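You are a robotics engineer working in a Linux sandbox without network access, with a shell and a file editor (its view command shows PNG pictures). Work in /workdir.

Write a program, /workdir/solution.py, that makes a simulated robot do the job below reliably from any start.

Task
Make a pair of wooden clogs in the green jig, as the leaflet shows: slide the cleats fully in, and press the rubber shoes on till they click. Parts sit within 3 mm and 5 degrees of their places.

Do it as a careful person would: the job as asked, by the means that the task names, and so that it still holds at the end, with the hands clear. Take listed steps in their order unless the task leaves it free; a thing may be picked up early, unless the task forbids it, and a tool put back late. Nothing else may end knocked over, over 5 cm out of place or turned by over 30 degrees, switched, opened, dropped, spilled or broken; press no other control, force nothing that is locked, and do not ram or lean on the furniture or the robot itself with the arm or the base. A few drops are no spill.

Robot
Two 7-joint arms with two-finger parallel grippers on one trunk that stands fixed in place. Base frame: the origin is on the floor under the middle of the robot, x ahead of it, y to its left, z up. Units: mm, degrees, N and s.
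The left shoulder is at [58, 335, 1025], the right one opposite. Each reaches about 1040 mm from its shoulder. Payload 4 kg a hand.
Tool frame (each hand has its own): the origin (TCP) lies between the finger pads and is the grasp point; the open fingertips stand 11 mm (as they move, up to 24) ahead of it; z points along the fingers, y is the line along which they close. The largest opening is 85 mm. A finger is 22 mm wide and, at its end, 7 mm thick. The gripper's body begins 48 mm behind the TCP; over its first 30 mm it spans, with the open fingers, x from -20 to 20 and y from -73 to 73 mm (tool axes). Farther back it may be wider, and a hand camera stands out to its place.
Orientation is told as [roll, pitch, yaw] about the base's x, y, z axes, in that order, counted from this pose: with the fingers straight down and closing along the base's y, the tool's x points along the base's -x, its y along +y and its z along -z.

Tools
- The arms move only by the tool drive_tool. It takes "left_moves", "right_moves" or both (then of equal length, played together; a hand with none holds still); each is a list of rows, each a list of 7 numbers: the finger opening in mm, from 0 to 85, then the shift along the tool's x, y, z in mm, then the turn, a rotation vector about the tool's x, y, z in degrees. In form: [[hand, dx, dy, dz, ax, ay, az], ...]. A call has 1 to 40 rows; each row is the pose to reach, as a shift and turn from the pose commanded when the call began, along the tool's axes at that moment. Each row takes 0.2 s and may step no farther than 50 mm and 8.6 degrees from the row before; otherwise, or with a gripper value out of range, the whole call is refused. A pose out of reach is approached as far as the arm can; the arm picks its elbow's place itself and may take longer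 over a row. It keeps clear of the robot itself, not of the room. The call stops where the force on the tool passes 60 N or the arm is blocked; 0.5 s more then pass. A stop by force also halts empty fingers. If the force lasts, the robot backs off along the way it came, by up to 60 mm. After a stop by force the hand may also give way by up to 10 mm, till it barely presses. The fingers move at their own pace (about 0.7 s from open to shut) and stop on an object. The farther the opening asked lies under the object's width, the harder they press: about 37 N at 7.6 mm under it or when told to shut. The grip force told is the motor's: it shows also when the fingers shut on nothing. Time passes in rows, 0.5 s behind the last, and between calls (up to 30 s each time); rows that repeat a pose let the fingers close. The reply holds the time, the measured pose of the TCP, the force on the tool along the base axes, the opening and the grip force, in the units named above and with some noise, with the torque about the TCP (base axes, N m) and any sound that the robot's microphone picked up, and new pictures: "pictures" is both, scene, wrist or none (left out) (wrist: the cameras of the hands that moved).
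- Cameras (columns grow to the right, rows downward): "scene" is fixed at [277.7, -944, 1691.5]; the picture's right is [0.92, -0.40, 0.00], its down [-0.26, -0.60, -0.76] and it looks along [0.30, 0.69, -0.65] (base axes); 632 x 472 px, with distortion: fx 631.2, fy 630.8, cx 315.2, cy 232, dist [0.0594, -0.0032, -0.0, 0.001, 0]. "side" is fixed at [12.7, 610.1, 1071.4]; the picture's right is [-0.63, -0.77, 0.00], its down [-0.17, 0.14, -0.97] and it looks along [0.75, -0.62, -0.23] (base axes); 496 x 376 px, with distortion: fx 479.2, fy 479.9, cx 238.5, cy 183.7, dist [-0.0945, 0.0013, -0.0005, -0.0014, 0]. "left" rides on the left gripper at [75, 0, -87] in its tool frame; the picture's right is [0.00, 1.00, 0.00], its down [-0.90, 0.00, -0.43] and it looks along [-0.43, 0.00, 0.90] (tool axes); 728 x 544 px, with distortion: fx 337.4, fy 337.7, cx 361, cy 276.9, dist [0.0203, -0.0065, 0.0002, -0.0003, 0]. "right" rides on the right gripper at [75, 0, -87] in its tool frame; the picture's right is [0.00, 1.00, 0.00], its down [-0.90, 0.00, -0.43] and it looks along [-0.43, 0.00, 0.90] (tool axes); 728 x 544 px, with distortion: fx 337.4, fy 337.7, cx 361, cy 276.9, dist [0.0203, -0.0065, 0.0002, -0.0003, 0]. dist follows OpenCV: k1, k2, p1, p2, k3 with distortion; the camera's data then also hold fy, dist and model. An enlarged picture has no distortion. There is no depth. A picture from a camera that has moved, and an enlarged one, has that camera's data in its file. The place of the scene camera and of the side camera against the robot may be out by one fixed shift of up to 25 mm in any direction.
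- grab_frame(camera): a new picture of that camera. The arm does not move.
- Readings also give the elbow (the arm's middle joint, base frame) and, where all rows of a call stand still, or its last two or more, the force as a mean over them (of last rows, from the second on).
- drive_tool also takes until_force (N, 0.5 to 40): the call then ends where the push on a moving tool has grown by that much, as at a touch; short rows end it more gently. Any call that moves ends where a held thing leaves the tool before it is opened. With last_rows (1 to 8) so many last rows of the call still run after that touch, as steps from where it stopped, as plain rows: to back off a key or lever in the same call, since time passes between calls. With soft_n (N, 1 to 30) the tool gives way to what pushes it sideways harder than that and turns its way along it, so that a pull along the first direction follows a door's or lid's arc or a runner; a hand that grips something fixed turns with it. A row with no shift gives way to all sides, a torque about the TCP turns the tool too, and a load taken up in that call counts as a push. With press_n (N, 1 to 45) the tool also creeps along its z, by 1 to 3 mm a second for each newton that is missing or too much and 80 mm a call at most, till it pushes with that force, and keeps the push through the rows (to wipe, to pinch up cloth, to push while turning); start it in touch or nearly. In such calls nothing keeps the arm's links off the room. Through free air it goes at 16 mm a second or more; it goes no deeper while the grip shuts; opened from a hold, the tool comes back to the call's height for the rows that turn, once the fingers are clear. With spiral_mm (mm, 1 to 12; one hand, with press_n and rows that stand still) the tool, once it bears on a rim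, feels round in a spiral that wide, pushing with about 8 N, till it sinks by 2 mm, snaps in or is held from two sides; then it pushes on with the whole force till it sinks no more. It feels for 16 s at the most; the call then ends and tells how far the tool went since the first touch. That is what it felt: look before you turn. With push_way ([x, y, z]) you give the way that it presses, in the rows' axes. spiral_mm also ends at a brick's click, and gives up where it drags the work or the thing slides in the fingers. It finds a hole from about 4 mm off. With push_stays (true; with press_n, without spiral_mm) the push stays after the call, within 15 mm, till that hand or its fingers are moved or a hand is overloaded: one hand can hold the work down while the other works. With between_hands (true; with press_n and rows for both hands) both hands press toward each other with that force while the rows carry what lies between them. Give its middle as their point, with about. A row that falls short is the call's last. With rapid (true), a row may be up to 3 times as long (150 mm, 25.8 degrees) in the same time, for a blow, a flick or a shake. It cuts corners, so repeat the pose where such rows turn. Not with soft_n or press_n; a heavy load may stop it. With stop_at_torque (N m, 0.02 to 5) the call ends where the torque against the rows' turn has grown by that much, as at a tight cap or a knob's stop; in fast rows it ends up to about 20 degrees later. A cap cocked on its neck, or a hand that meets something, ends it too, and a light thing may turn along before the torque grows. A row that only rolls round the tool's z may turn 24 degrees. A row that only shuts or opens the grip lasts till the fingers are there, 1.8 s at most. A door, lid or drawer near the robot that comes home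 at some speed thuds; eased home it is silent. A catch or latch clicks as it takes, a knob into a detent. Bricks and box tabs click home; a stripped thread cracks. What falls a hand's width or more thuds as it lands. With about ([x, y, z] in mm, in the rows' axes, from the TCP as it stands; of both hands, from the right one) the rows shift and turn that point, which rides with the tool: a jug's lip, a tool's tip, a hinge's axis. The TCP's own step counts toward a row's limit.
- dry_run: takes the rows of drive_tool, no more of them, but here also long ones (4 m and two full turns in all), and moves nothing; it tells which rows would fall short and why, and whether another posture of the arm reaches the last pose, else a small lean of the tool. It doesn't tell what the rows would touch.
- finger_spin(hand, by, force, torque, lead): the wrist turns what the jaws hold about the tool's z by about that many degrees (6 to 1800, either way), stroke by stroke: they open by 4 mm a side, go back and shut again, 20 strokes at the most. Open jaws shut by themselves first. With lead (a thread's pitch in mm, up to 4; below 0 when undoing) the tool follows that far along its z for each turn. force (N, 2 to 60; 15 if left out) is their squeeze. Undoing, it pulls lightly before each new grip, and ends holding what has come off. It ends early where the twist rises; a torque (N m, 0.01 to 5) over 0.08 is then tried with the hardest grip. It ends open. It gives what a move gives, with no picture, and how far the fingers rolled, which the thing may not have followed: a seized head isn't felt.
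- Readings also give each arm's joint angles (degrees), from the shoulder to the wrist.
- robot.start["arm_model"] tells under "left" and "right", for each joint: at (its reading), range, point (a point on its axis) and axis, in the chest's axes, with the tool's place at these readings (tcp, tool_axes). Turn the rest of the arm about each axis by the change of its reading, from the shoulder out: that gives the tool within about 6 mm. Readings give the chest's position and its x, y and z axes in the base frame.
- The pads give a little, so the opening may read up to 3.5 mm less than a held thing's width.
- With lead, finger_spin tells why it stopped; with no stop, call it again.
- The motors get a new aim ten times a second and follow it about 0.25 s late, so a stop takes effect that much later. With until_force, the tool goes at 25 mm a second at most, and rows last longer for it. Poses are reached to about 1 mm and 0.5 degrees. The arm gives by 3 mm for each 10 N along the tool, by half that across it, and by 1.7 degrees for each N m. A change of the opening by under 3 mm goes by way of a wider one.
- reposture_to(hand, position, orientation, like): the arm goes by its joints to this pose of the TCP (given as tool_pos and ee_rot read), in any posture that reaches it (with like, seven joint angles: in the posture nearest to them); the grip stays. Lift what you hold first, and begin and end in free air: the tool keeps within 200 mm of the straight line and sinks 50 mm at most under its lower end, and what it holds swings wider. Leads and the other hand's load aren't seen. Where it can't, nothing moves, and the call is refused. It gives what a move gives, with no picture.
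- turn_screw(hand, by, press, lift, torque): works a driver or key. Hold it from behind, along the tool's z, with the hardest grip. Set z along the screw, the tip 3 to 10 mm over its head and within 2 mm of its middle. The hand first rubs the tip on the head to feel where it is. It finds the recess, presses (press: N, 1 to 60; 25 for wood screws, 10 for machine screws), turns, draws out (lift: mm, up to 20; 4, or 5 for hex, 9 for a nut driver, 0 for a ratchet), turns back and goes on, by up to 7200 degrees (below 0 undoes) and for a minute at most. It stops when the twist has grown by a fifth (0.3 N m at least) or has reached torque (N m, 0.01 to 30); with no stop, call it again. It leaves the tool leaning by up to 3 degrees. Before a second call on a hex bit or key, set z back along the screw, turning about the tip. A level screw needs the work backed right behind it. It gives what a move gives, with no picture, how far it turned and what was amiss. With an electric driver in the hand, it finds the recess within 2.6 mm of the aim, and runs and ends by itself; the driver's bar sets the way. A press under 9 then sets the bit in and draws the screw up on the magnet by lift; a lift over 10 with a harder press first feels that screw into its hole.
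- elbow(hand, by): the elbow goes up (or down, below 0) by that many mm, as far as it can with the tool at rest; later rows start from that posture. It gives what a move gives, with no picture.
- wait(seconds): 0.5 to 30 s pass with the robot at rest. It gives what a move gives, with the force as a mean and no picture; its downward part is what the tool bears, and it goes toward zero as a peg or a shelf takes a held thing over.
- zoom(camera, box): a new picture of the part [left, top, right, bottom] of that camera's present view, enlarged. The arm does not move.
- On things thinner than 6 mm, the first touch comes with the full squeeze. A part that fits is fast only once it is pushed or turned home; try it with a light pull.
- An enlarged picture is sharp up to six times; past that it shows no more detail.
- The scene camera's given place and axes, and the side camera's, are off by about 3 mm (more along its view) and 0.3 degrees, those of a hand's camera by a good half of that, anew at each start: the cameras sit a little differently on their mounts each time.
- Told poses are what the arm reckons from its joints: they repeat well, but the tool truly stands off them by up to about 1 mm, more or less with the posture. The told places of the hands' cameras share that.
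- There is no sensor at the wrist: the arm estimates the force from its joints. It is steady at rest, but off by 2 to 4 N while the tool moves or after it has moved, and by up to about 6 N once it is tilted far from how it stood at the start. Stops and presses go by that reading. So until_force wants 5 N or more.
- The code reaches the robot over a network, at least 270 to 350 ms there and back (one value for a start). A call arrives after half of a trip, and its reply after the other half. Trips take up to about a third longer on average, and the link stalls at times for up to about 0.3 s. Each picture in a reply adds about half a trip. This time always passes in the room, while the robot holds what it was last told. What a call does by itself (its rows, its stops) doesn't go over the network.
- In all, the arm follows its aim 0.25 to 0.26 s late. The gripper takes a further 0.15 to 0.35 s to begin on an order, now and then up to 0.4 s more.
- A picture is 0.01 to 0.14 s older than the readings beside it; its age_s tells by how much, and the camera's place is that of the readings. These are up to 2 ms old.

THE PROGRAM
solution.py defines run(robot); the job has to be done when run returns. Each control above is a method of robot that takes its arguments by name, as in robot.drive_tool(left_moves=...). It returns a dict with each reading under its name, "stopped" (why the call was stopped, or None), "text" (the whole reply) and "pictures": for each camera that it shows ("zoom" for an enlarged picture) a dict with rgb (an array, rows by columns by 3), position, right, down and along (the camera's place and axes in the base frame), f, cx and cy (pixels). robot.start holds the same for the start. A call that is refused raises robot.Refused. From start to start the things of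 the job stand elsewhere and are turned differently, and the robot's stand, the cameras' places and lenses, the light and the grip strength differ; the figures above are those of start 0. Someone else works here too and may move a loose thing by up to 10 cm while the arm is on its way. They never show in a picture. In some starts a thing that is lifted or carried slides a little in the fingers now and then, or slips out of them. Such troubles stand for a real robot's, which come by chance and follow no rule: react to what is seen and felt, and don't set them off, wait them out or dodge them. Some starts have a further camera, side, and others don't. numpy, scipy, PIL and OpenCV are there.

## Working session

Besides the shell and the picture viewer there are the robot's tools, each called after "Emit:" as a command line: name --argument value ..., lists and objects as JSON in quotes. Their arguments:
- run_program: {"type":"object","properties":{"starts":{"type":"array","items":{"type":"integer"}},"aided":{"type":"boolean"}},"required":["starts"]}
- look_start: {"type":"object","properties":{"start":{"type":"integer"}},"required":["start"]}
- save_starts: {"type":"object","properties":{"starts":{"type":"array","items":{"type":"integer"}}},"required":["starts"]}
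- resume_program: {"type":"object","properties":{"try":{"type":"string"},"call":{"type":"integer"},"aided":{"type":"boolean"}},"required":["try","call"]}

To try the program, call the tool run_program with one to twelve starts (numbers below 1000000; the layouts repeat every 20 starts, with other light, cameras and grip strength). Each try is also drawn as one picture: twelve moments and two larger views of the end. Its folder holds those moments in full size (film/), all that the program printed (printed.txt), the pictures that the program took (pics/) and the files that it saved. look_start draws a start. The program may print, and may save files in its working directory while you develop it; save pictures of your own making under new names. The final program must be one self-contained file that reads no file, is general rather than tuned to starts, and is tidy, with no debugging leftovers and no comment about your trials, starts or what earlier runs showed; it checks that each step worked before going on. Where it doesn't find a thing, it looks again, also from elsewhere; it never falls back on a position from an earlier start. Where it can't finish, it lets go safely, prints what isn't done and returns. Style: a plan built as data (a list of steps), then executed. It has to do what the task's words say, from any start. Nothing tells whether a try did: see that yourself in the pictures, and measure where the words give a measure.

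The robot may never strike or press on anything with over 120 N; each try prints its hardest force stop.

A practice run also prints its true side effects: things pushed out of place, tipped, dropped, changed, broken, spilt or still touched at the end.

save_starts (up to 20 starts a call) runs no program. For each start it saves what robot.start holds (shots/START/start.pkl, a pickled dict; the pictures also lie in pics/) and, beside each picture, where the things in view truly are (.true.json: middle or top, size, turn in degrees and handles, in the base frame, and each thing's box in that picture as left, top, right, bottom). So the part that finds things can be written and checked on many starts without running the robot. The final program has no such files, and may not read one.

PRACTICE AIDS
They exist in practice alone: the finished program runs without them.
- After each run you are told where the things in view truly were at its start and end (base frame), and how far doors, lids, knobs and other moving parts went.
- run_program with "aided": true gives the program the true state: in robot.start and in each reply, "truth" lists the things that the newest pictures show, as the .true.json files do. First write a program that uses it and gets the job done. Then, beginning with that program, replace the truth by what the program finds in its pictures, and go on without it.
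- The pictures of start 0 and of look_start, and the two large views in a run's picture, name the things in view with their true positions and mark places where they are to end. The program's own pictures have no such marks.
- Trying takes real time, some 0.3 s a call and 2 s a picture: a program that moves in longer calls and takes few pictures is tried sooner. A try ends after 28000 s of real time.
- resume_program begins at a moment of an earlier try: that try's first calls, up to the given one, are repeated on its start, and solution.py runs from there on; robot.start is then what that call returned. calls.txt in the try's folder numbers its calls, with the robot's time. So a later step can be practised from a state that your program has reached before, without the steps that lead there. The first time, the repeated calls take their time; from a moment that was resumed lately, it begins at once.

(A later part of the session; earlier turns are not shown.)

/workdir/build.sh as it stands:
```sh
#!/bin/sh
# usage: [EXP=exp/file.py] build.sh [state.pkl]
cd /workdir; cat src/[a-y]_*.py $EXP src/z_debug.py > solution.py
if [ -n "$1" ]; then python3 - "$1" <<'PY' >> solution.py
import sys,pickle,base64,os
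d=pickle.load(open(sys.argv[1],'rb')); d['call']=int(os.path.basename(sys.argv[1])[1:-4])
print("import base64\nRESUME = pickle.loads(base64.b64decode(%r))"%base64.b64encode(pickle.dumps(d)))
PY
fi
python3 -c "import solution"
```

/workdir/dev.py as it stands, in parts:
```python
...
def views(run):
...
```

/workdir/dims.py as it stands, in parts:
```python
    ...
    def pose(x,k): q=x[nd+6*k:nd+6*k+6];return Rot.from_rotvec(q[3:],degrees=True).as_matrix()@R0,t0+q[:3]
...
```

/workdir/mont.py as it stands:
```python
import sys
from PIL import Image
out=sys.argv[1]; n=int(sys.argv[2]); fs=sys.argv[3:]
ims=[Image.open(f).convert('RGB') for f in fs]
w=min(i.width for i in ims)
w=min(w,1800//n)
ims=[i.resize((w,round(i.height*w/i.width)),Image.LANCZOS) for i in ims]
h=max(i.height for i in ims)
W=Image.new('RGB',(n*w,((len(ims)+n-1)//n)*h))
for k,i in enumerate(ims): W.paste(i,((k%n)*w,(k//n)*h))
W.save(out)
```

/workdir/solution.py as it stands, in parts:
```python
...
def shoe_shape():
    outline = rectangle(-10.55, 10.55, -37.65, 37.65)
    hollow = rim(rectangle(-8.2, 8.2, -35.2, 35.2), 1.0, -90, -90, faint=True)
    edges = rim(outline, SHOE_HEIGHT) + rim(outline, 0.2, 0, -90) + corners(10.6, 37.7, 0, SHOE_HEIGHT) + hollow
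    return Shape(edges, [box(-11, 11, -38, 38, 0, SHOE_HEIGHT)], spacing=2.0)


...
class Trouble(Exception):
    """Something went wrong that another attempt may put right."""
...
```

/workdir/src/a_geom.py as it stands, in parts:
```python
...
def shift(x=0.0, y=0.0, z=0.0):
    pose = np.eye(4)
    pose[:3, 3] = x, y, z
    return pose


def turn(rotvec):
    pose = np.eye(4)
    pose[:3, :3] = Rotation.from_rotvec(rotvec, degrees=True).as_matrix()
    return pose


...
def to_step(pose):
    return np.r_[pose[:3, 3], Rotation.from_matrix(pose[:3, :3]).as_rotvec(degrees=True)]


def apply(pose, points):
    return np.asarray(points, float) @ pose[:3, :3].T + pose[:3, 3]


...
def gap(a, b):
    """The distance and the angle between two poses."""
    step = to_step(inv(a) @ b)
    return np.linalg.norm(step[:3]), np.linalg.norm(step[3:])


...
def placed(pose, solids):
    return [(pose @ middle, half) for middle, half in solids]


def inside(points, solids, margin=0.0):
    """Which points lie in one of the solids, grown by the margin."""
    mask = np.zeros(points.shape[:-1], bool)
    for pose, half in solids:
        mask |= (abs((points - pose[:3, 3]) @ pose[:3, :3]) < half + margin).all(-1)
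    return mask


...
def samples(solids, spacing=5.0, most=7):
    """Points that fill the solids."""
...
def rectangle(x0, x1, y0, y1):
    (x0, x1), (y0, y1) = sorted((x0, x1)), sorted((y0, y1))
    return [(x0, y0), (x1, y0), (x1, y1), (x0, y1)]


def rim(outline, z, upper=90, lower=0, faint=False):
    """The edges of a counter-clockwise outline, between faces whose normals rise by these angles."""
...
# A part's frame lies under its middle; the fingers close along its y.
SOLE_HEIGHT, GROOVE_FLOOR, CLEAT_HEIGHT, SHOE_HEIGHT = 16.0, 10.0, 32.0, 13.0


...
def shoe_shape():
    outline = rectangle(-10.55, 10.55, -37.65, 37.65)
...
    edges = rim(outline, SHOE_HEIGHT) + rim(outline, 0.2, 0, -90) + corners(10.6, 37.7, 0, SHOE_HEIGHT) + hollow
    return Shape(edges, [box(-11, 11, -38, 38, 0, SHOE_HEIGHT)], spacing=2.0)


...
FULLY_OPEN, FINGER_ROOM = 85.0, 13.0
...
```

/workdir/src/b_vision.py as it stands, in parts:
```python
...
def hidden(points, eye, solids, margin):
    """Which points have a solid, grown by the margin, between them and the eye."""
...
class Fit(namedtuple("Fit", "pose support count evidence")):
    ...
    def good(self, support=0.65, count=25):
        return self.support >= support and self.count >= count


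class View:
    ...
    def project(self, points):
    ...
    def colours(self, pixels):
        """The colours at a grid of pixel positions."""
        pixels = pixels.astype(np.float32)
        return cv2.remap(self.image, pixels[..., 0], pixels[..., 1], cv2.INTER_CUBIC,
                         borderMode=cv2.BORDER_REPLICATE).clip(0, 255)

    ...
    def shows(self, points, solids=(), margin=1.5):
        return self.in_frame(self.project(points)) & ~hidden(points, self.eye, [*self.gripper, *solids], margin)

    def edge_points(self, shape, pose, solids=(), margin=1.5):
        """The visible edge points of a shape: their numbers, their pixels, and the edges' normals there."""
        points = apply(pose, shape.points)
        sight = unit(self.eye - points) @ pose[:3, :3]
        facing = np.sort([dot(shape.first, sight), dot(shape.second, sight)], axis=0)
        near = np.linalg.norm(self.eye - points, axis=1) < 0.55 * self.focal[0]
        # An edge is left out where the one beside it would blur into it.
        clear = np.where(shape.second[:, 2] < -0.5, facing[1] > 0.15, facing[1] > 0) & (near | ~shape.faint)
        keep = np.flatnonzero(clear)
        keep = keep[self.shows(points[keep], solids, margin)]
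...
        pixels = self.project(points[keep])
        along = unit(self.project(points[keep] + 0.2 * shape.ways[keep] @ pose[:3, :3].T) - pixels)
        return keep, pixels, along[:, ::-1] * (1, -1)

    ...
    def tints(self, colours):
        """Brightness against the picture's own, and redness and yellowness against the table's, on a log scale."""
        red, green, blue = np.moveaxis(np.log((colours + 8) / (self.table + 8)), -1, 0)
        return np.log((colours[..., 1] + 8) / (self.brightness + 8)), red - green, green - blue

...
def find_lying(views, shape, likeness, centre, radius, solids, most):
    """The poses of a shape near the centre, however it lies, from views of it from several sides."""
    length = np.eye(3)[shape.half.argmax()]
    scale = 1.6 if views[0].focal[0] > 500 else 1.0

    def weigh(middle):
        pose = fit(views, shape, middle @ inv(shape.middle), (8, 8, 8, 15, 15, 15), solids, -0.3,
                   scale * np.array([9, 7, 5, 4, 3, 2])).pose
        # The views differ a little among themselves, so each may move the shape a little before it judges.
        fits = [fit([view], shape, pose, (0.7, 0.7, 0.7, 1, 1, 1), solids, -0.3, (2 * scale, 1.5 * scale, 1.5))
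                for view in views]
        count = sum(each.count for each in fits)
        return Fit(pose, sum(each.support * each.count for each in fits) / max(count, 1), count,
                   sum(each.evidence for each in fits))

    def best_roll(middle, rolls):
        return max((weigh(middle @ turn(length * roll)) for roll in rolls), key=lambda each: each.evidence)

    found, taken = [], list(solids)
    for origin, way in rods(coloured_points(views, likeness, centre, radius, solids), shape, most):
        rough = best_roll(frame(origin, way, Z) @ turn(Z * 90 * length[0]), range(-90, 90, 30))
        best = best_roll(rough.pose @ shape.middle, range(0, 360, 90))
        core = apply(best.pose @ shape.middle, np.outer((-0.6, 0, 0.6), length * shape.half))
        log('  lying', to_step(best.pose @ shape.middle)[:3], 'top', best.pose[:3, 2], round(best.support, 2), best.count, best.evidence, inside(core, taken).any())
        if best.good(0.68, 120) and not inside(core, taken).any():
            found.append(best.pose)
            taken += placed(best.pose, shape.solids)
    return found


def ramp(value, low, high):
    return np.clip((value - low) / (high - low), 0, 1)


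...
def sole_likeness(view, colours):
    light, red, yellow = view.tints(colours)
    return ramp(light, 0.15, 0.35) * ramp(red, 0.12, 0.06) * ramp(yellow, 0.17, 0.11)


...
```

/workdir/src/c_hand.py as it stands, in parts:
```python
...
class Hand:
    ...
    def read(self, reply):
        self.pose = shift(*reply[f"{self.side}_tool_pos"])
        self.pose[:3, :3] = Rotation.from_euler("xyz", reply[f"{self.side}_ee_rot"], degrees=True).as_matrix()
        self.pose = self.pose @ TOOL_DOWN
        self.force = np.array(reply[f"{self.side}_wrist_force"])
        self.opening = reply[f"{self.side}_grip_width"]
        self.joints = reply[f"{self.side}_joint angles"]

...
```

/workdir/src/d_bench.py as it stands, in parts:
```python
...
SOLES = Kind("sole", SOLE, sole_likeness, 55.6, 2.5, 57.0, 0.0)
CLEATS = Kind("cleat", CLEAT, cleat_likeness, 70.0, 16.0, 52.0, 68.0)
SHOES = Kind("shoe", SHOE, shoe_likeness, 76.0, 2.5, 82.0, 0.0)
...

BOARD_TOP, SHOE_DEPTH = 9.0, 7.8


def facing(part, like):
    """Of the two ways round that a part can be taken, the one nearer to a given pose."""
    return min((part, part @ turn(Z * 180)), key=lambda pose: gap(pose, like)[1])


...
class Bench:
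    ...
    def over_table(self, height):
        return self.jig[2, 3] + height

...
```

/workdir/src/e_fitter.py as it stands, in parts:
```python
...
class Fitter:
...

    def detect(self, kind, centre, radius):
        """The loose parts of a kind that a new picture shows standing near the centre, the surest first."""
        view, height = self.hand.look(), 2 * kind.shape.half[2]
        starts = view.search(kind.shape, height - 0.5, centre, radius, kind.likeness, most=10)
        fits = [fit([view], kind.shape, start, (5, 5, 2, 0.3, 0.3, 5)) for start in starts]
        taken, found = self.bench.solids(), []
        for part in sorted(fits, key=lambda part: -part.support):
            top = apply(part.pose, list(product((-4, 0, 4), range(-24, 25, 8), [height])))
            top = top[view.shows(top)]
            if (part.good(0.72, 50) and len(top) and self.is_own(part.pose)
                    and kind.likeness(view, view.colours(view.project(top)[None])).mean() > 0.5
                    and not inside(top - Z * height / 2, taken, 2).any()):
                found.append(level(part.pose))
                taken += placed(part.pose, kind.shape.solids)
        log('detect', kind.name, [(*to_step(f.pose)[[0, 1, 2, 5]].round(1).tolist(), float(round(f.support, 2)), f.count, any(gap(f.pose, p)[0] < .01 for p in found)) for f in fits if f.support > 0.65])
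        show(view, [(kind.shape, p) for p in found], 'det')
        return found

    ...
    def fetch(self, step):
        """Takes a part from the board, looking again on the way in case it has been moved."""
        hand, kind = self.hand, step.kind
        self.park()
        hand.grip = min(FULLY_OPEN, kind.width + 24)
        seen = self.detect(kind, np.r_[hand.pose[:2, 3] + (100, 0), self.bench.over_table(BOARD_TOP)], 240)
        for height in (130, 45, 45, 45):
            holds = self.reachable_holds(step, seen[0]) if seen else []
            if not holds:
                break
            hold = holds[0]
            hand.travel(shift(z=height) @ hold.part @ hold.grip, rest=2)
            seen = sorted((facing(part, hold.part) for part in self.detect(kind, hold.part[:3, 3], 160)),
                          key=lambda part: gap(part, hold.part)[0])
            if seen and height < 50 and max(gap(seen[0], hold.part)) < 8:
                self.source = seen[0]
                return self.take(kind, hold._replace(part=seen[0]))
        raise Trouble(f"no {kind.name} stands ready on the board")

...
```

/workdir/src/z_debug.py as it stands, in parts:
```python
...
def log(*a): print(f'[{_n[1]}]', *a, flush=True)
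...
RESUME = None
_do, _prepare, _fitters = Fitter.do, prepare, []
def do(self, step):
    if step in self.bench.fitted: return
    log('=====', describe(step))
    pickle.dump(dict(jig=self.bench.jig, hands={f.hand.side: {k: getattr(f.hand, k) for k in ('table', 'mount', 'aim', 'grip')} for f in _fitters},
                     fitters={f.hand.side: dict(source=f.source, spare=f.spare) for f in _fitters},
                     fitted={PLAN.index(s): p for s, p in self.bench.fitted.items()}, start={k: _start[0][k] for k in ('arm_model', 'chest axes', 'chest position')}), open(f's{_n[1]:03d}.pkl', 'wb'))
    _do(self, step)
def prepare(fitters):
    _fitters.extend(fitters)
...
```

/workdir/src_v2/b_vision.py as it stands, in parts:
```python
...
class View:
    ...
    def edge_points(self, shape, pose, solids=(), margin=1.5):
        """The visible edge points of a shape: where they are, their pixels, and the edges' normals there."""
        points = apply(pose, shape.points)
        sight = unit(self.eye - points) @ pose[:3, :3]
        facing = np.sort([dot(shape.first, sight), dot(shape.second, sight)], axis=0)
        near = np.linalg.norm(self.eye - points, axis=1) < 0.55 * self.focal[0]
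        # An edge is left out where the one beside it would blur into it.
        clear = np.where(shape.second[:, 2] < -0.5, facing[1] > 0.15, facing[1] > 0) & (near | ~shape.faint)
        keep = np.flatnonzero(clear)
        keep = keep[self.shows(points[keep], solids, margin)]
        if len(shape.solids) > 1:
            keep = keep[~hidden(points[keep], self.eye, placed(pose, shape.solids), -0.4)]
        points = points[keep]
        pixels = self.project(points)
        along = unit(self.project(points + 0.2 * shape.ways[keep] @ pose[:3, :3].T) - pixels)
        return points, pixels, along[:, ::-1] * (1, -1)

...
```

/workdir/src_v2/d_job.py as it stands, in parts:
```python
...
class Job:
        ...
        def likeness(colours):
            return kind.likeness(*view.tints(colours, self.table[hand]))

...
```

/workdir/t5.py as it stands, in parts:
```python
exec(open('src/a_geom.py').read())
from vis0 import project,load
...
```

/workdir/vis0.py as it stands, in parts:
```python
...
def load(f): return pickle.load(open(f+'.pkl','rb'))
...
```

```bash
cd /workdir && python3 - <<'E'
import re
p='src/a_geom.py'; s=open(p).read()
s=s.replace("hollow = rim(rectangle(-8.2, 8.2, -35.2, 35.2), 1.0, -90, -90, faint=True)","hollow = rim(rectangle(-8.5, 8.5, -35.5, 35.5), 0.0, 180, 180, faint=True)")
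open(p,'w').write(s)
p='src/b_vision.py'; s=open(p).read()
s=s.replace("""        if len(shape.solids) > 1:
            keep = keep[~hidden(points[keep], self.eye, placed(pose, shape.solids), -0.4)]
""","""        keep = keep[~hidden(points[keep], self.eye, placed(pose, shape.solids), -0.6)]
""")
open(p,'w').write(s)
E
python3 t14.py
cat > t16.py <<'E'
from dev import *
import itertools
# likeness of tops in all detect pictures
for run in sys.argv[1:]:
    vs=views(run)
    for l in open(f'runs/{run}/printed.txt'):
        m=re.match(r'\[(\d+)\] detect (\w+) (.*)',l) if (re:=__import__('re')) else None
        if not m: continue
        k=int(m[1]); kind={'sole':SOLES,'cleat':CLEATS,'shoe':SHOES}[m[2]]; v=vs[k]
        if kind is not SOLES: continue
        for x,y,z,yaw,s,n,ok in eval(m[3])[:1]:
            P=shift(x,y,z)@turn(Z*yaw)
            top=apply(P,list(product((-4,0,4),range(-24,25,8),[2*kind.shape.half[2]])))
            top=top[v.shows(top)]
            c=v.colours(v.project(top)[None])
            print(run,k,kind.name,s,ok,round(kind.likeness(v,c).mean(),2),[round(float(t.mean()),2) for t in v.tints(c)])
E
python3 t16.py 015_start107 015_start104 015_start105 015_start108; python3 mont.py /tmp/m.png 3 runs/015_start107/v038*.jpg runs/015_start107/v137*.jpg runs/015_start108/v131*.jpg
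```

```text
[193, 195, 197, 199, 201, 203, 209, 221, 230, 241, 243, 245, 247, 249, 251, 257]
[199, 201, 203] 0 [ 0.01 -0.   -1.  ] 0.95 198 184 faint 42 42
[199, 201, 203] 0 [ 0.01 -0.   -1.  ] 1.0 183 183 faint 42 42
[199, 201, 203] 0 [ 0.01 -0.   -1.  ] 0.87 191 123 faint 77 66
[199, 201, 203] 180 [-0.01  0.    1.  ] 0.94 156 142 faint 0 0
[199, 201, 203] 180 [-0.01  0.    1.  ] 1.0 141 141 faint 0 0
[199, 201, 203] 180 [-0.01  0.    1.  ] 0.95 114 104 faint 0 0
[247, 249, 251] 0 [ 0.01  0.   -1.  ] 0.94 198 182 faint 42 42
[247, 249, 251] 0 [ 0.01  0.   -1.  ] 1.0 183 181 faint 42 42
[247, 249, 251] 0 [ 0.01  0.   -1.  ] 0.87 191 121 faint 77 77
[247, 249, 251] 180 [-0.01  0.    1.  ] 0.93 156 140 faint 0 0
[247, 249, 251] 180 [-0.01  0.    1.  ] 1.0 141 141 faint 0 0
[247, 249, 251] 180 [-0.01  0.    1.  ] 0.98 114 108 faint 0 0
[283, 285, 287] 0 [ 0.   -0.01 -1.  ] 0.95 198 184 faint 42 42
[283, 285, 287] 0 [ 0.   -0.01 -1.  ] 0.93 190 176 faint 49 49
[283, 285, 287] 0 [ 0.   -0.01 -1.  ] 0.97 198 190 faint 42 42
[283, 285, 287] 180 [-0.  0.  1.] 0.94 119 105 faint 0 0
[283, 285, 287] 180 [-0.  0.  1.] 0.83 141 119 faint 0 0
[283, 285, 287] 180 [-0.  0.  1.] 0.95 156 144 faint 0 0
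015_start107 15 sole 1.0 True 1.0 [0.49, -0.06, -0.02]
015_start107 17 sole 1.0 True 1.0 [0.52, -0.04, 0.0]
015_start107 19 sole 1.0 True 1.0 [0.45, 0.01, 0.03]
015_start107 32 sole 1.0 True 1.0 [0.46, -0.04, 0.01]
015_start107 34 sole 1.0 True 0.73 [0.32, 0.01, 0.04]
015_start107 36 sole 1.0 True 0.9 [0.4, 0.01, 0.03]
015_start107 38 sole 1.0 False 0.49 [0.25, 0.04, 0.06]
015_start104 15 sole 1.0 True 1.0 [0.51, -0.09, -0.02]
015_start104 17 sole 1.0 True 1.0 [0.47, -0.02, 0.02]
015_start104 19 sole 1.0 True 0.96 [0.42, 0.01, 0.04]
015_start104 32 sole 1.0 True 1.0 [0.5, -0.03, -0.0]
015_start104 34 sole 1.0 True 1.0 [0.5, 0.0, 0.01]
015_start104 36 sole 1.0 True 0.88 [0.36, 0.03, 0.03]
015_start105 15 sole 1.0 True 1.0 [0.52, -0.03, 0.02]
015_start105 17 sole 1.0 True 1.0 [0.63, -0.05, 0.01]
015_start105 19 sole 1.0 True 0.99 [0.48, -0.0, 0.03]
015_start105 41 sole 1.0 True 1.0 [0.46, -0.02, 0.01]
015_start105 43 sole 1.0 True 0.88 [0.33, 0.02, 0.04]
015_start105 45 sole 1.0 True 0.92 [0.36, 0.02, 0.04]
015_start108 15 sole 1.0 True 1.0 [0.52, -0.05, -0.0]
015_start108 17 sole 1.0 True 1.0 [0.52, -0.01, 0.02]
015_start108 19 sole 1.0 True 1.0 [0.48, 0.01, 0.03]
015_start108 35 sole 1.0 True 1.0 [0.56, -0.1, -0.02]
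015_start108 37 sole 1.0 True 1.0 [0.6, -0.04, -0.0]
015_start108 39 sole 1.0 True 1.0 [0.61, -0.13, -0.14]
015_start108 41 sole 1.0 True 1.0 [0.46, -0.02, 0.01]
```

View /tmp/m.png

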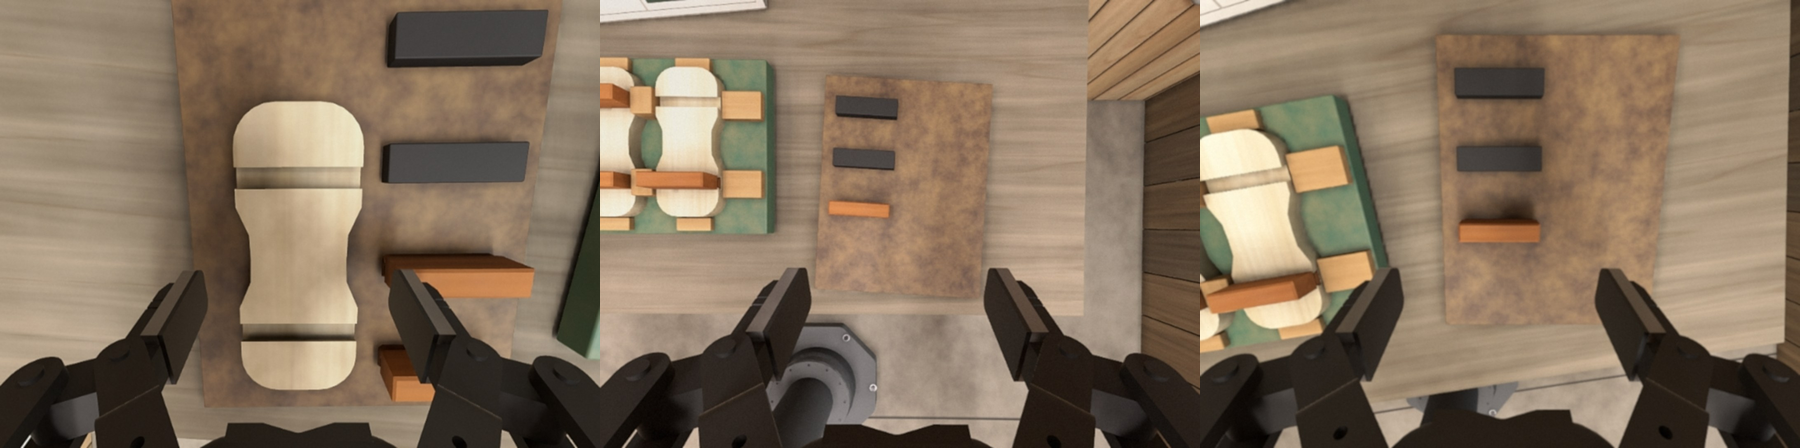

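```bash
cd /workdir && python3 - <<'E'
p='src/b_vision.py'; s=open(p).read()
s=s.replace("return ramp(light, 0.15, 0.35) * ramp(red, 0.12, 0.06)","return ramp(light, 0.1, 0.3) * ramp(red, 0.12, 0.06)")
open(p,'w').write(s)
p='src/e_fitter.py'; s=open(p).read()
s=s.replace("def detect(self, kind, centre, radius):","def detect(self, kind, centre, radius, support):")
s=s.replace("if (part.good(0.72, 50) and len(top)","if (part.good(support, 50) and len(top)")
s=s.replace("view.project(top)[None])).mean() > 0.5","view.project(top)[None])).mean() > 0.35")
s=s.replace("""        hand.grip = min(FULLY_OPEN, kind.width + 24)
        seen = self.detect(kind, np.r_[hand.pose[:2, 3] + (100, 0), self.bench.over_table(BOARD_TOP)], 240)
        for height in (130, 45, 45, 45):
""","""        hand.grip = min(FULLY_OPEN, kind.width + FINGER_ROOM)
        seen = self.detect(kind, np.r_[hand.pose[:2, 3] + (100, 0), self.bench.over_table(BOARD_TOP)], 240, 0.6)
        for height, support in [(130, 0.6)] + [(45, 0.75)] * 3:
""")
s=s.replace("""            seen = sorted((facing(part, hold.part) for part in self.detect(kind, hold.part[:3, 3], 160)),
                          key=lambda part: gap(part, hold.part)[0])
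""","""            seen = [facing(part, hold.part) for part in self.detect(kind, hold.part[:3, 3], 160, support)]
            seen.sort(key=lambda part: gap(part, hold.part)[0])
""")
s=s.replace("for f in fits if f.support > 0.65])","for f in fits if f.support > 0.58])")
open(p,'w').write(s)
E
./build.sh runs/015_start104/s181.pkl; sed -n '178,192p' runs/015_start104/calls.txt | cut -c1-150
```

```text
178 327.2 s drive_tool
179 328.8 s drive_tool
180 329.1 s grab_frame
181 332.8 s drive_tool
182 333.1 s grab_frame
183 336.8 s drive_tool
184 337.1 s grab_frame
185 339.4 s drive_tool
186 339.8 s grab_frame
187 343.7 s drive_tool
188 345.6 s drive_tool
189 349.0 s drive_tool
190 350.9 s drive_tool
191 352.5 s drive_tool
192 355.6 s drive_tool
```

Emit:
resume_program --try "015_start104" --call 181 --aided true

```text
start 104: the program ran to its end; ended at 492 s after 76 calls; force stops 0; side effects: none; picture: runs/016_start104/film.png
truly, at the start (base frame, mm): clog sole middle [703.0, 326.0, 757.0], turned -96.0 degrees; dovetailed cleat middle [598.0, 228.0, 765.0], turned -96.0 degrees; dovetailed cleat middle [661.0, 222.0, 765.0], turned -96.0 degrees; clog sole middle [676.0, -395.0, 757.0], turned -109.0 degrees; dovetailed cleat middle [621.0, -261.0, 765.0], turned -109.0 degrees; dovetailed cleat middle [681.0, -282.0, 765.0], turned -109.0 degrees; rubber shoe middle [724.0, 216.0, 755.0], turned -96.0 degrees; rubber shoe middle [787.0, 210.0, 755.0], turned -96.0 degrees; rubber shoe middle [740.0, -303.0, 755.0], turned -109.0 degrees; rubber shoe middle [800.0, -323.0, 755.0], turned -109.0 degrees; parts board middle [698.0, 269.0, 744.0], turned -96.0 degrees; parts board middle [695.0, -340.0, 744.0], turned -109.0 degrees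; clog jig middle [707.0, -20.0, 763.0], turned -90.0 degrees
truly, at the end (base frame, mm): clog sole middle [708.0, 27.0, 772.0], turned -90.0 degrees; dovetailed cleat middle [753.0, 27.0, 790.0], turned -90.0 degrees; dovetailed cleat middle [662.0, 27.0, 790.0], turned -90.0 degrees; clog sole middle [707.0, -67.0, 772.0], turned -90.0 degrees; dovetailed cleat middle [662.0, -67.0, 790.0], turned -90.0 degrees; dovetailed cleat middle [753.0, -67.0, 790.0], turned -90.0 degrees; rubber shoe middle [753.0, 27.0, 805.0], turned -90.0 degrees; rubber shoe middle [662.0, 27.0, 805.0], turned -90.0 degrees; rubber shoe middle [753.0, -67.0, 805.0], turned -90.0 degrees; rubber shoe middle [662.0, -67.0, 805.0], turned -90.0 degrees; parts board middle [695.0, -340.0, 744.0], turned -109.0 degrees; parts board middle [698.0, 269.0, 744.0], turned -96.0 degrees; clog jig middle [707.0, -20.0, 763.0], turned -90.0 degrees
, -5.7, 0.62, 141, False)]
[222] detect shoe [(756.0, 250.9, 747.0, -2.7, 0.91, 104, True), (734.1, 237.1, 747.4, -3.9, 0.61, 136, False)]
[224] detect shoe [(756.6, 251.1, 747.9, -2.7, 0.97, 141, True), (755.5, 235.3, 746.6, -2.6, 0.59, 141, False), (723.3, 215.7, 747.3, -5.6, 0.96, 108, True), (756.9, 262.9, 747.0, -2.6, 0.62, 141, False), (724.5, 227.5, 747.2, -5.6, 0.75, 121, False), (755.5, 221.9, 750.3, -3.8, 0.62, 131, False), (722.4, 205.4, 747.5, -5.6, 0.59, 93, False)]
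[226] take 75.6 76.0 [ 0.19  0.26 -0.11 -0.21 -0.    0.03] lean 15
[228]   in hand [0.05 0.03 0.37 0.03 0.   0.05] 0.83 141
[228]   jig [706.95 -20.68 738.86   0.07  -0.14  -0.05] 0.96 162
[228]   measure cleat [-45.17  47.15  35.04  -0.    -0.01   0.05] 1.0 180
[233] ready [ 0.04 -0.11 11.64] [-2.2  1.4 -1.5]
[234] NOTE ['heard: snap']
[234] press [-0.22  0.24 -0.96] [-3.5 -0.6  3.9] True
[235] press [-0.53  0.11 -1.13] [-1.4  1.8 12.2] True
[239]   jig [707.49 -20.99 739.08  -0.08  -0.1   -0.07] 0.93 313
[239]   measure shoe [-45.38  47.11  58.33  -0.08  -1.56   0.38] 1.0 141
[239] ACCEPT? [-0.22 -0.04 -0.91  1.6 ] 1.4
[240] ===== left far shoe
[241] detect shoe [(724.6, 215.6, 749.3, -5.6, 0.93, 146, True), (723.4, 201.4, 748.6, -5.6, 0.75, 146, False), (725.7, 225.2, 748.8, -5.7, 0.68, 141, False), (477.3, 189.6, 749.2, -0.0, 0.72, 146, False), (477.2, 175.7, 749.1, -0.5, 0.81, 130, True), (727.4, 239.9, 748.2, -5.9, 0.68, 141, False), (723.1, 194.6, 747.6, -5.5, 0.61, 146, False)]
[243] detect shoe [(724.1, 215.5, 748.4, -5.5, 1.0, 104, True), (722.8, 202.1, 748.6, -5.5, 0.77, 104, False), (726.4, 237.6, 749.2, -5.7, 0.67, 104, False), (722.1, 192.3, 749.6, -5.1, 0.64, 104, False)]
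[245] detect shoe [(723.8, 215.5, 747.9, -5.7, 0.97, 141, True), (721.8, 202.2, 745.8, -5.5, 0.61, 141, False), (724.7, 226.9, 747.3, -5.8, 0.64, 141, False)]
[247] take 75.6 76.0 [ 0.64  0.08 -0.23 -0.05 -0.1  -0.16] lean 18
[249]   in hand [ 0.1   0.01  0.39 -0.01  0.01 -0.08] 0.94 141
[249]   jig [706.9  -20.45 738.87   0.04   0.    -0.08] 0.91 208
[249]   measure cleat [46.74 47.07 35.01 -0.   -0.02  0.23] 0.95 180
[250] ready [ 0.12 -0.26 11.1 ] [-1.4  2.  -0.3]
[251] press [ 0.32 -0.47  0.1 ] [-3.3  3.2  1.8] False
[252] NOTE ['heard: snap']
[252] press [-0.78  0.27 -0.77] [ 0.3 -0.3  8.3] True
[256]   jig [706.91 -20.66 739.05   0.04  -0.02  -0.09] 0.89 197
[256]   measure shoe [46.34 47.68 57.98 -0.06 -1.75  0.02] 0.91 141
[256] ACCEPT? [-0.4   0.62 -1.23  1.76] 1.4
Both clogs are finished.
```

```bash
cd /workdir && cut -c1-260 runs/016_start104/printed.txt | head -60; python3 mont.py /tmp/m.png 2 runs/016_start104/v241*.jpg runs/016_start104/v224*.jpg
```

```text
[181] ===== right far shoe
[182] detect shoe [(741.1, -302.6, 748.1, -19.0, 1.0, 146, True), (746.3, -288.7, 747.0, -19.0, 0.59, 146, False), (739.9, -307.1, 747.3, -18.9, 0.72, 146, False)]
[184] detect shoe [(740.3, -302.5, 748.8, -19.2, 0.94, 141, True), (744.7, -290.0, 749.3, -19.1, 0.61, 141, False)]
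[186] detect shoe [(740.0, -302.2, 747.3, -19.2, 0.96, 141, True)]
[188] take 75.6 76.0 [ 0.18  0.13 -0.31 -0.12 -0.    0.09] lean 15
[189] NOTE ['stopped in row 13 (right hand): the held thing left the tool; the commanded pose is now the measured one']
right far shoe: the part slipped out of the fingers
[189] TROUBLE the part slipped out of the fingers
[197]   jig [707.31 -20.33 738.66  -0.12  -0.14   0.01] 0.98 391
[197]   lying [878.78 -55.56 769.19] top [ 0.97  0.1  -0.24] 0.57 61 -17 False
[197]   lying [707.3  -67.57 771.98] top [ 0.   -0.01  1.  ] 1.0 295 291 True
[197]   lying [840.09 -67.29 819.94] top [0.9  0.01 0.43] 0.85 260 188 False
[197]   lying [753.2  -67.54 790.15] top [-0.02 -0.01  1.  ] 0.88 223 173 True
[197]   lying [758.73   9.52 796.29] top [ 0.6  -0.63  0.5 ] 0.33 238 -66 True
[197]   lying [ 737.09 -253.28  755.72] top [ 0.06 -0.01 -1.  ] 0.91 453 379 False
[197]   lying [661.75 -67.4  803.84] top [ 0.02 -0.01 -1.  ] 0.92 355 307 True
[197]   lying [ 737.1  -253.28  755.7 ] top [ 0.06 -0.01 -1.  ] 0.91 453 377 True
[197]   lying [ 737.11 -253.27  755.7 ] top [ 0.06 -0.01 -1.  ] 0.91 453 375 True
[199] TRUTH [('sole', [708.0, 27.0, 772.0], -90.0, 0), ('cleat', [754.0, 27.0, 790.0], -90.0, 0), ('cleat', [662.0, 27.0, 790.0], -90.0, 0), ('sole', [707.0, -67.0, 772.0], -90.0, 0), ('cleat', [662.0, -67.0, 790.0], -90.0, 0), ('cleat', [753.0, -67.0, 790.0],
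[203]   lying [ 736.95 -253.7   754.87] top [-0.02  0.    1.  ] 0.96 411 387 False
[203]   lying [ 736.95 -253.7   754.86] top [-0.02  0.    1.  ] 0.96 411 389 True
[203] retrieve [ 737.09 -253.72  748.37    0.      0.    166.15] 0 11 floor 747.7
[206] take 75.6 76.0 [ 0.38 -0.47 -0.4  -0.24 -0.    0.14] lean 15
[209]   in hand [-0.62  0.02 -0.92 -0.04  0.   -0.04] 0.75 141
[209]   jig [706.65 -20.13 738.19  -0.07   0.06  -0.03] 0.88 219
[209]   measure cleat [ 46.43 -47.04  34.49   0.    -0.01   0.1 ] 0.88 180
[210] ready [-0.34  0.24 10.96] [-0.3  2.  -2.8]
[211] NOTE ['heard: snap']
[211] press [1.54 0.3  2.67] [1.8 0.7 2.7] True
[212] press [1.54 0.3  2.48] [-0.2 -0.6 10.6] True
[216]   jig [706.88 -20.3  738.22  -0.09   0.02  -0.07] 0.97 210
[216]   measure shoe [ 45.78 -47.05  57.5   -0.    -0.87   0.16] 1.0 141
[216] ACCEPT? [-0.65  0.   -1.19  0.87] 1.4
[217] ===== left near shoe
[218] detect shoe [(787.8, 209.4, 748.5, -5.4, 0.99, 146, True), (724.8, 215.6, 748.7, -5.5, 0.97, 146, True), (787.0, 194.6, 747.2, -5.7, 0.67, 146, False), (723.5, 201.3, 748.4, -5.6, 0.74, 146, False), (726.0, 224.4, 747.6, -5.5, 0.67, 141, False), (789.3, 
[220] detect shoe [(786.7, 209.5, 748.8, -5.7, 1.0, 104, True), (724.0, 215.7, 748.2, -5.7, 1.0, 141, True), (785.2, 195.8, 747.8, -5.4, 0.65, 104, False), (725.3, 226.5, 748.6, -5.7, 0.72, 141, False), (722.0, 201.6, 746.9, -5.7, 0.8, 141, False), (787.6, 222
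[222] detect shoe [(756.0, 250.9, 747.0, -2.7, 0.91, 104, True), (734.1, 237.1, 747.4, -3.9, 0.61, 136, False)]
[224] detect shoe [(756.6, 251.1, 747.9, -2.7, 0.97, 141, True), (755.5, 235.3, 746.6, -2.6, 0.59, 141, False), (723.3, 215.7, 747.3, -5.6, 0.96, 108, True), (756.9, 262.9, 747.0, -2.6, 0.62, 141, False), (724.5, 227.5, 747.2, -5.6, 0.75, 121, False), (755.5, 
[226] take 75.6 76.0 [ 0.19  0.26 -0.11 -0.21 -0.    0.03] lean 15
[228]   in hand [0.05 0.03 0.37 0.03 0.   0.05] 0.83 141
[228]   jig [706.95 -20.68 738.86   0.07  -0.14  -0.05] 0.96 162
[228]   measure cleat [-45.17  47.15  35.04  -0.    -0.01   0.05] 1.0 180
[233] ready [ 0.04 -0.11 11.64] [-2.2  1.4 -1.5]
[234] NOTE ['heard: snap']
[234] press [-0.22  0.24 -0.96] [-3.5 -0.6  3.9] True
[235] press [-0.53  0.11 -1.13] [-1.4  1.8 12.2] True
[239]   jig [707.49 -20.99 739.08  -0.08  -0.1   -0.07] 0.93 313
[239]   measure shoe [-45.38  47.11  58.33  -0.08  -1.56   0.38] 1.0 141
[239] ACCEPT? [-0.22 -0.04 -0.91  1.6 ] 1.4
[240] ===== left far shoe
[241] detect shoe [(724.6, 215.6, 749.3, -5.6, 0.93, 146, True), (723.4, 201.4, 748.6, -5.6, 0.75, 146, False), (725.7, 225.2, 748.8, -5.7, 0.68, 141, False), (477.3, 189.6, 749.2, -0.0, 0.72, 146, False), (477.2, 175.7, 749.1, -0.5, 0.81, 130, True), (727.4, 
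[243] detect shoe [(724.1, 215.5, 748.4, -5.5, 1.0, 104, True), (722.8, 202.1, 748.6, -5.5, 0.77, 104, False), (726.4, 237.6, 749.2, -5.7, 0.67, 104, False), (722.1, 192.3, 749.6, -5.1, 0.64, 104, False)]
[245] detect shoe [(723.8, 215.5, 747.9, -5.7, 0.97, 141, True), (721.8, 202.2, 745.8, -5.5, 0.61, 141, False), (724.7, 226.9, 747.3, -5.8, 0.64, 141, False)]
[247] take 75.6 76.0 [ 0.64  0.08 -0.23 -0.05 -0.1  -0.16] lean 18
[249]   in hand [ 0.1   0.01  0.39 -0.01  0.01 -0.08] 0.94 141
[249]   jig [706.9  -20.45 738.87   0.04   0.    -0.08] 0.91 208
[249]   measure cleat [46.74 47.07 35.01 -0.   -0.02  0.23] 0.95 180
[250] ready [ 0.12 -0.26 11.1 ] [-1.4  2.  -0.3]
[251] press [ 0.32 -0.47  0.1 ] [-3.3  3.2  1.8] False
[252] NOTE ['heard: snap']
```

View /tmp/m.png

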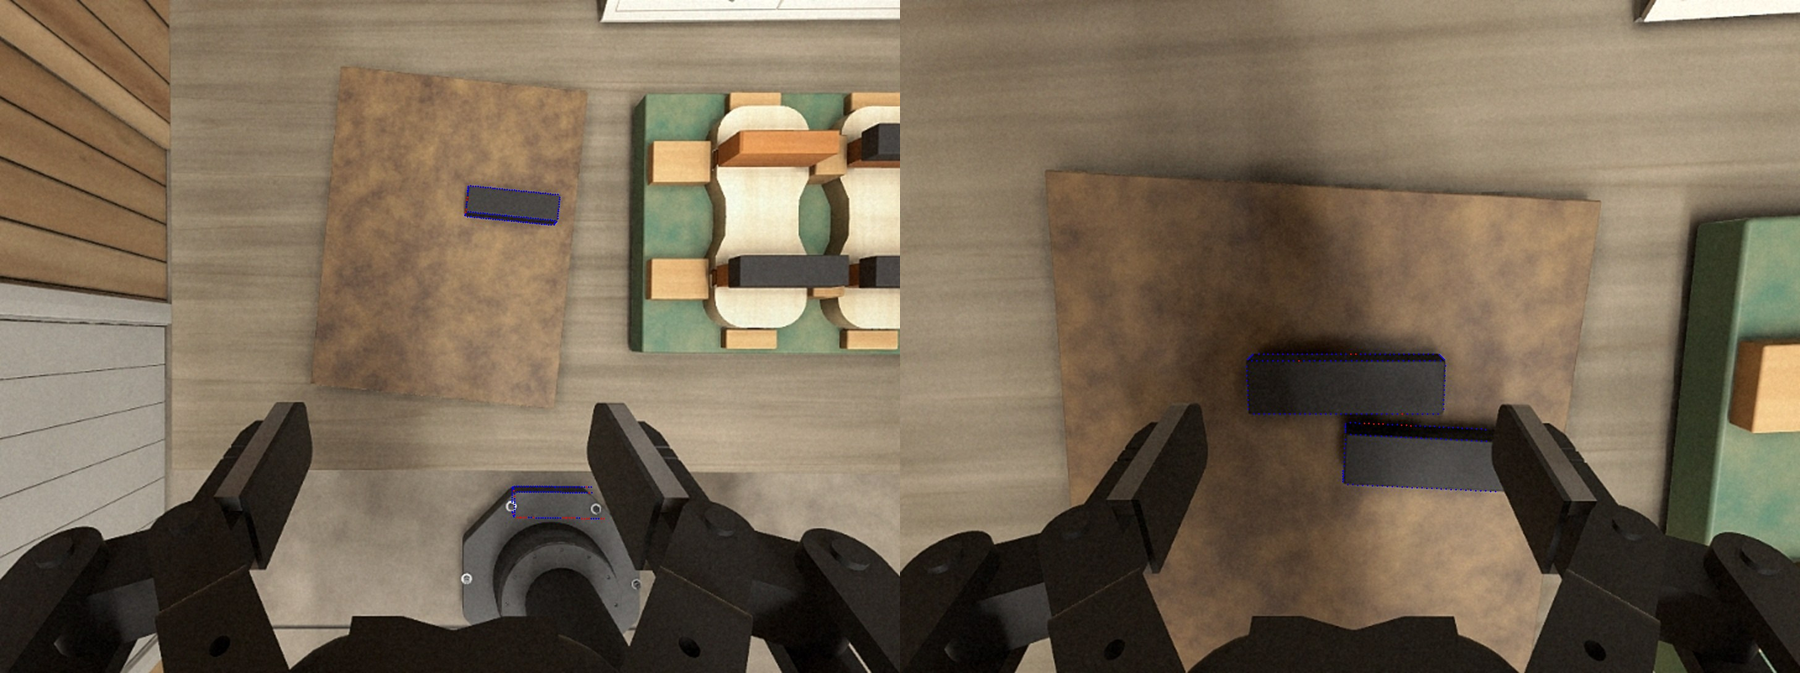

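```bash
cd /workdir && python3 - <<'E'
p='src/b_vision.py'; s=open(p).read()
s=s.replace("""        log('  lying', to_step(best.pose @ shape.middle)[:3], 'top', best.pose[:3, 2], round(best.support, 2), best.count, best.evidence, inside(core, taken).any())
        if best.good(0.68, 120) and not inside(core, taken).any():
""","""        body = samples(placed(best.pose, shape.solids))
        rests = body[:, 2].min() < centre[2] + BOARD_TOP + 5 or inside(body, taken, 5).any()
        log('  lying', to_step(best.pose @ shape.middle)[:3], 'top', best.pose[:3, 2], round(best.support, 2), best.count, best.evidence, inside(core, taken).any(), rests)
        if best.good(0.68, 120) and rests and not inside(core, taken).any():
""")
open(p,'w').write(s)
p='src/d_bench.py'; s=open(p).read()
s=s.replace("""BOARD_TOP, SHOE_DEPTH = 9.0, 7.8

""","")
open(p,'w').write(s)
p='src/a_geom.py'; s=open(p).read()
s=s.replace("""SOLE_HEIGHT, GROOVE_FLOOR, CLEAT_HEIGHT, SHOE_HEIGHT = 16.0, 10.0, 32.0, 13.0
""","""SOLE_HEIGHT, GROOVE_FLOOR, CLEAT_HEIGHT, SHOE_HEIGHT, SHOE_DEPTH = 16.0, 10.0, 32.0, 13.0, 7.8
BOARD_TOP = 9.0
""")
open(p,'w').write(s)
p='src/z_debug.py'; s=open(p).read()
s=s.replace("""    _do(self, step)
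""","""    if RESUME and RESUME.pop('trouble', None):
        def fetch(step):
            del self.fetch
            raise Trouble('resumed')
        self.fetch = fetch
    _do(self, step)
""")
open(p,'w').write(s)
E
sed -n 1,22p src/d_bench.py
cat > build.sh <<'E'
#!/bin/sh
# usage: [EXP=exp/file.py] build.sh [state.pkl [call after a drop]]
cd /workdir; cat src/[a-y]_*.py $EXP src/z_debug.py > solution.py
if [ -n "$1" ]; then python3 - "$@" <<'PY' >> solution.py
import sys,pickle,base64,os
d=pickle.load(open(sys.argv[1],'rb')); d['call']=int(os.path.basename(sys.argv[1])[1:-4])
if len(sys.argv)>2:
    d['call']=int(sys.argv[2]); d['trouble']=True
    for h in d['hands'].values(): del h['aim']
print("import base64\nRESUME = pickle.loads(base64.b64decode(%r))"%base64.b64encode(pickle.dumps(d)))
PY
fi
python3 -c "import solution"
E
./build.sh runs/015_start104/s181.pkl 191
```

```text
# ---------------------------------------------------------------- the parts, and ways to hold them

# width is what the fingers span, tip_height how high their tips take hold, carry_height how high
# the part travels, and slide how far out of its place it is still caught in it.
Kind = namedtuple("Kind", "name shape likeness width tip_height carry_height slide")
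SOLES = Kind("sole", SOLE, sole_likeness, 55.6, 2.5, 57.0, 0.0)
CLEATS = Kind("cleat", CLEAT, cleat_likeness, 70.0, 16.0, 52.0, 68.0)
SHOES = Kind("shoe", SHOE, shoe_likeness, 76.0, 2.5, 82.0, 0.0)

# row is -1 for the groove nearer to the robot and 1 for the farther one. offer brings the held
# part to its place and lines it up; seat pushes it home.
Step = namedtuple("Step", "kind side row offer seat")
# The pose of a part, the tool's pose in its frame, and the width between the pads.
Hold = namedtuple("Hold", "part grip width")


def facing(part, like):
    """Of the two ways round that a part can be taken, the one nearer to a given pose."""
    return min((part, part @ turn(Z * 180)), key=lambda pose: gap(pose, like)[1])
```

Emit:
resume_program --try "015_start104" --call 191 --aided true

```text
start 104: the program ran to its end; ended at 545 s after 84 calls; force stops 0; side effects: none; picture: runs/017_start104/film.png
truly, at the start (base frame, mm): clog sole middle [703.0, 326.0, 757.0], turned -96.0 degrees; dovetailed cleat middle [598.0, 228.0, 765.0], turned -96.0 degrees; dovetailed cleat middle [661.0, 222.0, 765.0], turned -96.0 degrees; clog sole middle [676.0, -395.0, 757.0], turned -109.0 degrees; dovetailed cleat middle [621.0, -261.0, 765.0], turned -109.0 degrees; dovetailed cleat middle [681.0, -282.0, 765.0], turned -109.0 degrees; rubber shoe middle [724.0, 216.0, 755.0], turned -96.0 degrees; rubber shoe middle [787.0, 210.0, 755.0], turned -96.0 degrees; rubber shoe middle [740.0, -303.0, 755.0], turned -109.0 degrees; rubber shoe middle [800.0, -323.0, 755.0], turned -109.0 degrees; parts board middle [698.0, 269.0, 744.0], turned -96.0 degrees; parts board middle [695.0, -340.0, 744.0], turned -109.0 degrees; clog jig middle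 [707.0, -20.0, 763.0], turned -90.0 degrees
truly, at the end (base frame, mm): clog sole middle [708.0, 27.0, 772.0], turned -90.0 degrees; dovetailed cleat middle [753.0, 27.0, 790.0], turned -90.0 degrees; dovetailed cleat middle [662.0, 27.0, 790.0], turned -90.0 degrees; clog sole middle [707.0, -67.0, 772.0], turned -90.0 degrees; dovetailed cleat middle [662.0, -67.0, 790.0], turned -90.0 degrees; dovetailed cleat middle [753.0, -67.0, 790.0], turned -90.0 degrees; rubber shoe middle [753.0, 27.0, 805.0], turned -90.0 degrees; rubber shoe middle [662.0, 27.0, 805.0], turned -90.0 degrees; rubber shoe middle [753.0, -67.0, 805.0], turned -90.0 degrees; rubber shoe middle [662.0, -67.0, 805.0], turned -90.0 degrees; parts board middle [695.0, -340.0, 744.0], turned -109.0 degrees; parts board middle [698.0, 269.0, 744.0], turned -96.0 degrees; clog jig middle [707.0, -20.0, 763.0], turned -90.0 degrees
 0.28 -0.03  0.03 -0.05  0.   -0.16] lean 18
[247] NOTE ['stopped in row 9 (left hand): the held thing left the tool; the commanded pose is now the measured one']
left far shoe: the part slipped out of the fingers
[247] TROUBLE the part slipped out of the fingers
[255]   jig [707.95 -20.61 739.68   0.04  -0.15  -0.12] 0.99 360
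[255]   lying [874.69  28.01 786.07] top [0.97 0.22 0.07] 0.37 92 -20 False True
[255]   lying [776.73  26.42 792.52] top [ 0.01 -0.44 -0.9 ] 0.39 91 -19 False True
[255]   lying [881.53  88.43 768.03] top [ 0.62 -0.23  0.75] 0.6 181 41 False True
[255]   lying [753.91  26.69 790.78] top [ 0.04 -0.01 -1.  ] 0.92 288 248 True True
[255]   lying [667.55  67.84 784.59] top [0.9  0.   0.44] 0.61 232 58 True True
[255]   lying [726.03 215.7  756.87] top [ 0.01 -0.   -1.  ] 0.95 468 430 False True
[255]   lying [662.1   26.9  804.95] top [ 0.03  0.01 -1.  ] 0.98 322 314 True True
[255]   lying [726.03 215.7  756.87] top [ 0.01 -0.   -1.  ] 0.95 468 430 True True
[255]   lying [726.06 215.7  756.82] top [ 0.01 -0.   -1.  ] 0.95 468 428 True True
[255]   lying [752.57 -44.68 806.47] top [-0.01 -0.03  1.  ] 0.74 403 253 True True
[257] TRUTH [('sole', [708.0, 27.0, 772.0], -90.0, 0), ('cleat', [754.0, 27.0, 790.0], -90.0, 0), ('cleat', [662.0, 27.0, 790.0], -90.0, 0), ('sole', [707.0, -67.0, 772.0], -90.0, 0), ('cleat', [662.0, -67.0, 790.0], -90.0, 0), ('cleat', [753.0, -67.0, 790.0], -90.0, 0), ('shoe', [726.0, 216.0, 755.0], -95.0, 0), ('shoe', [662.0, 27.0, 805.0], -90.0, 0), ('shoe', [753.0, -67.0, 805.0], -90.0, 0), ('shoe', [662.0, -67.0, 805.0], -90.0, 0)]
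[261]   lying [725.82 215.6  755.64] top [-0.03  0.    1.  ] 0.98 403 391 False True
[261]   lying [724.15 216.11 770.36] top [ 0.95 -0.09 -0.29] 0.56 492 64 False True
[261] retrieve [725.98 215.58 749.14   0.     0.    -5.47] 0 10 floor 748.7
[264] take 75.6 76.0 [ 0.4  -0.34 -0.37  0.02 -0.1  -0.07] lean 18
[267]   in hand [-0.32  0.01 -0.55 -0.    0.01  0.03] 0.91 141
[267]   jig [706.93 -20.59 739.21   0.02   0.02  -0.01] 0.88 208
[267]   measure cleat [46.87 47.14 35.07  0.   -0.01  0.14] 0.93 180
[268] ready [ 0.25  0.08 10.52] [-2.3 -0.1 -0.6]
[269] press [ 0.16  0.38 -0.08] [-2.8  0.3  2.3] False
[270] NOTE ['heard: snap']
[270] press [-0.51 -0.05 -1.06] [-1.3  0.8  7.2] True
[274]   jig [707.11 -20.52 739.14   0.03   0.01  -0.02] 0.97 197
[274]   measure shoe [46.15 47.17 57.77 -0.02 -1.1   0.07] 1.0 141
[274] ACCEPT? [-0.72  0.03 -1.5   1.1 ] 1.4
Both clogs are finished.
```

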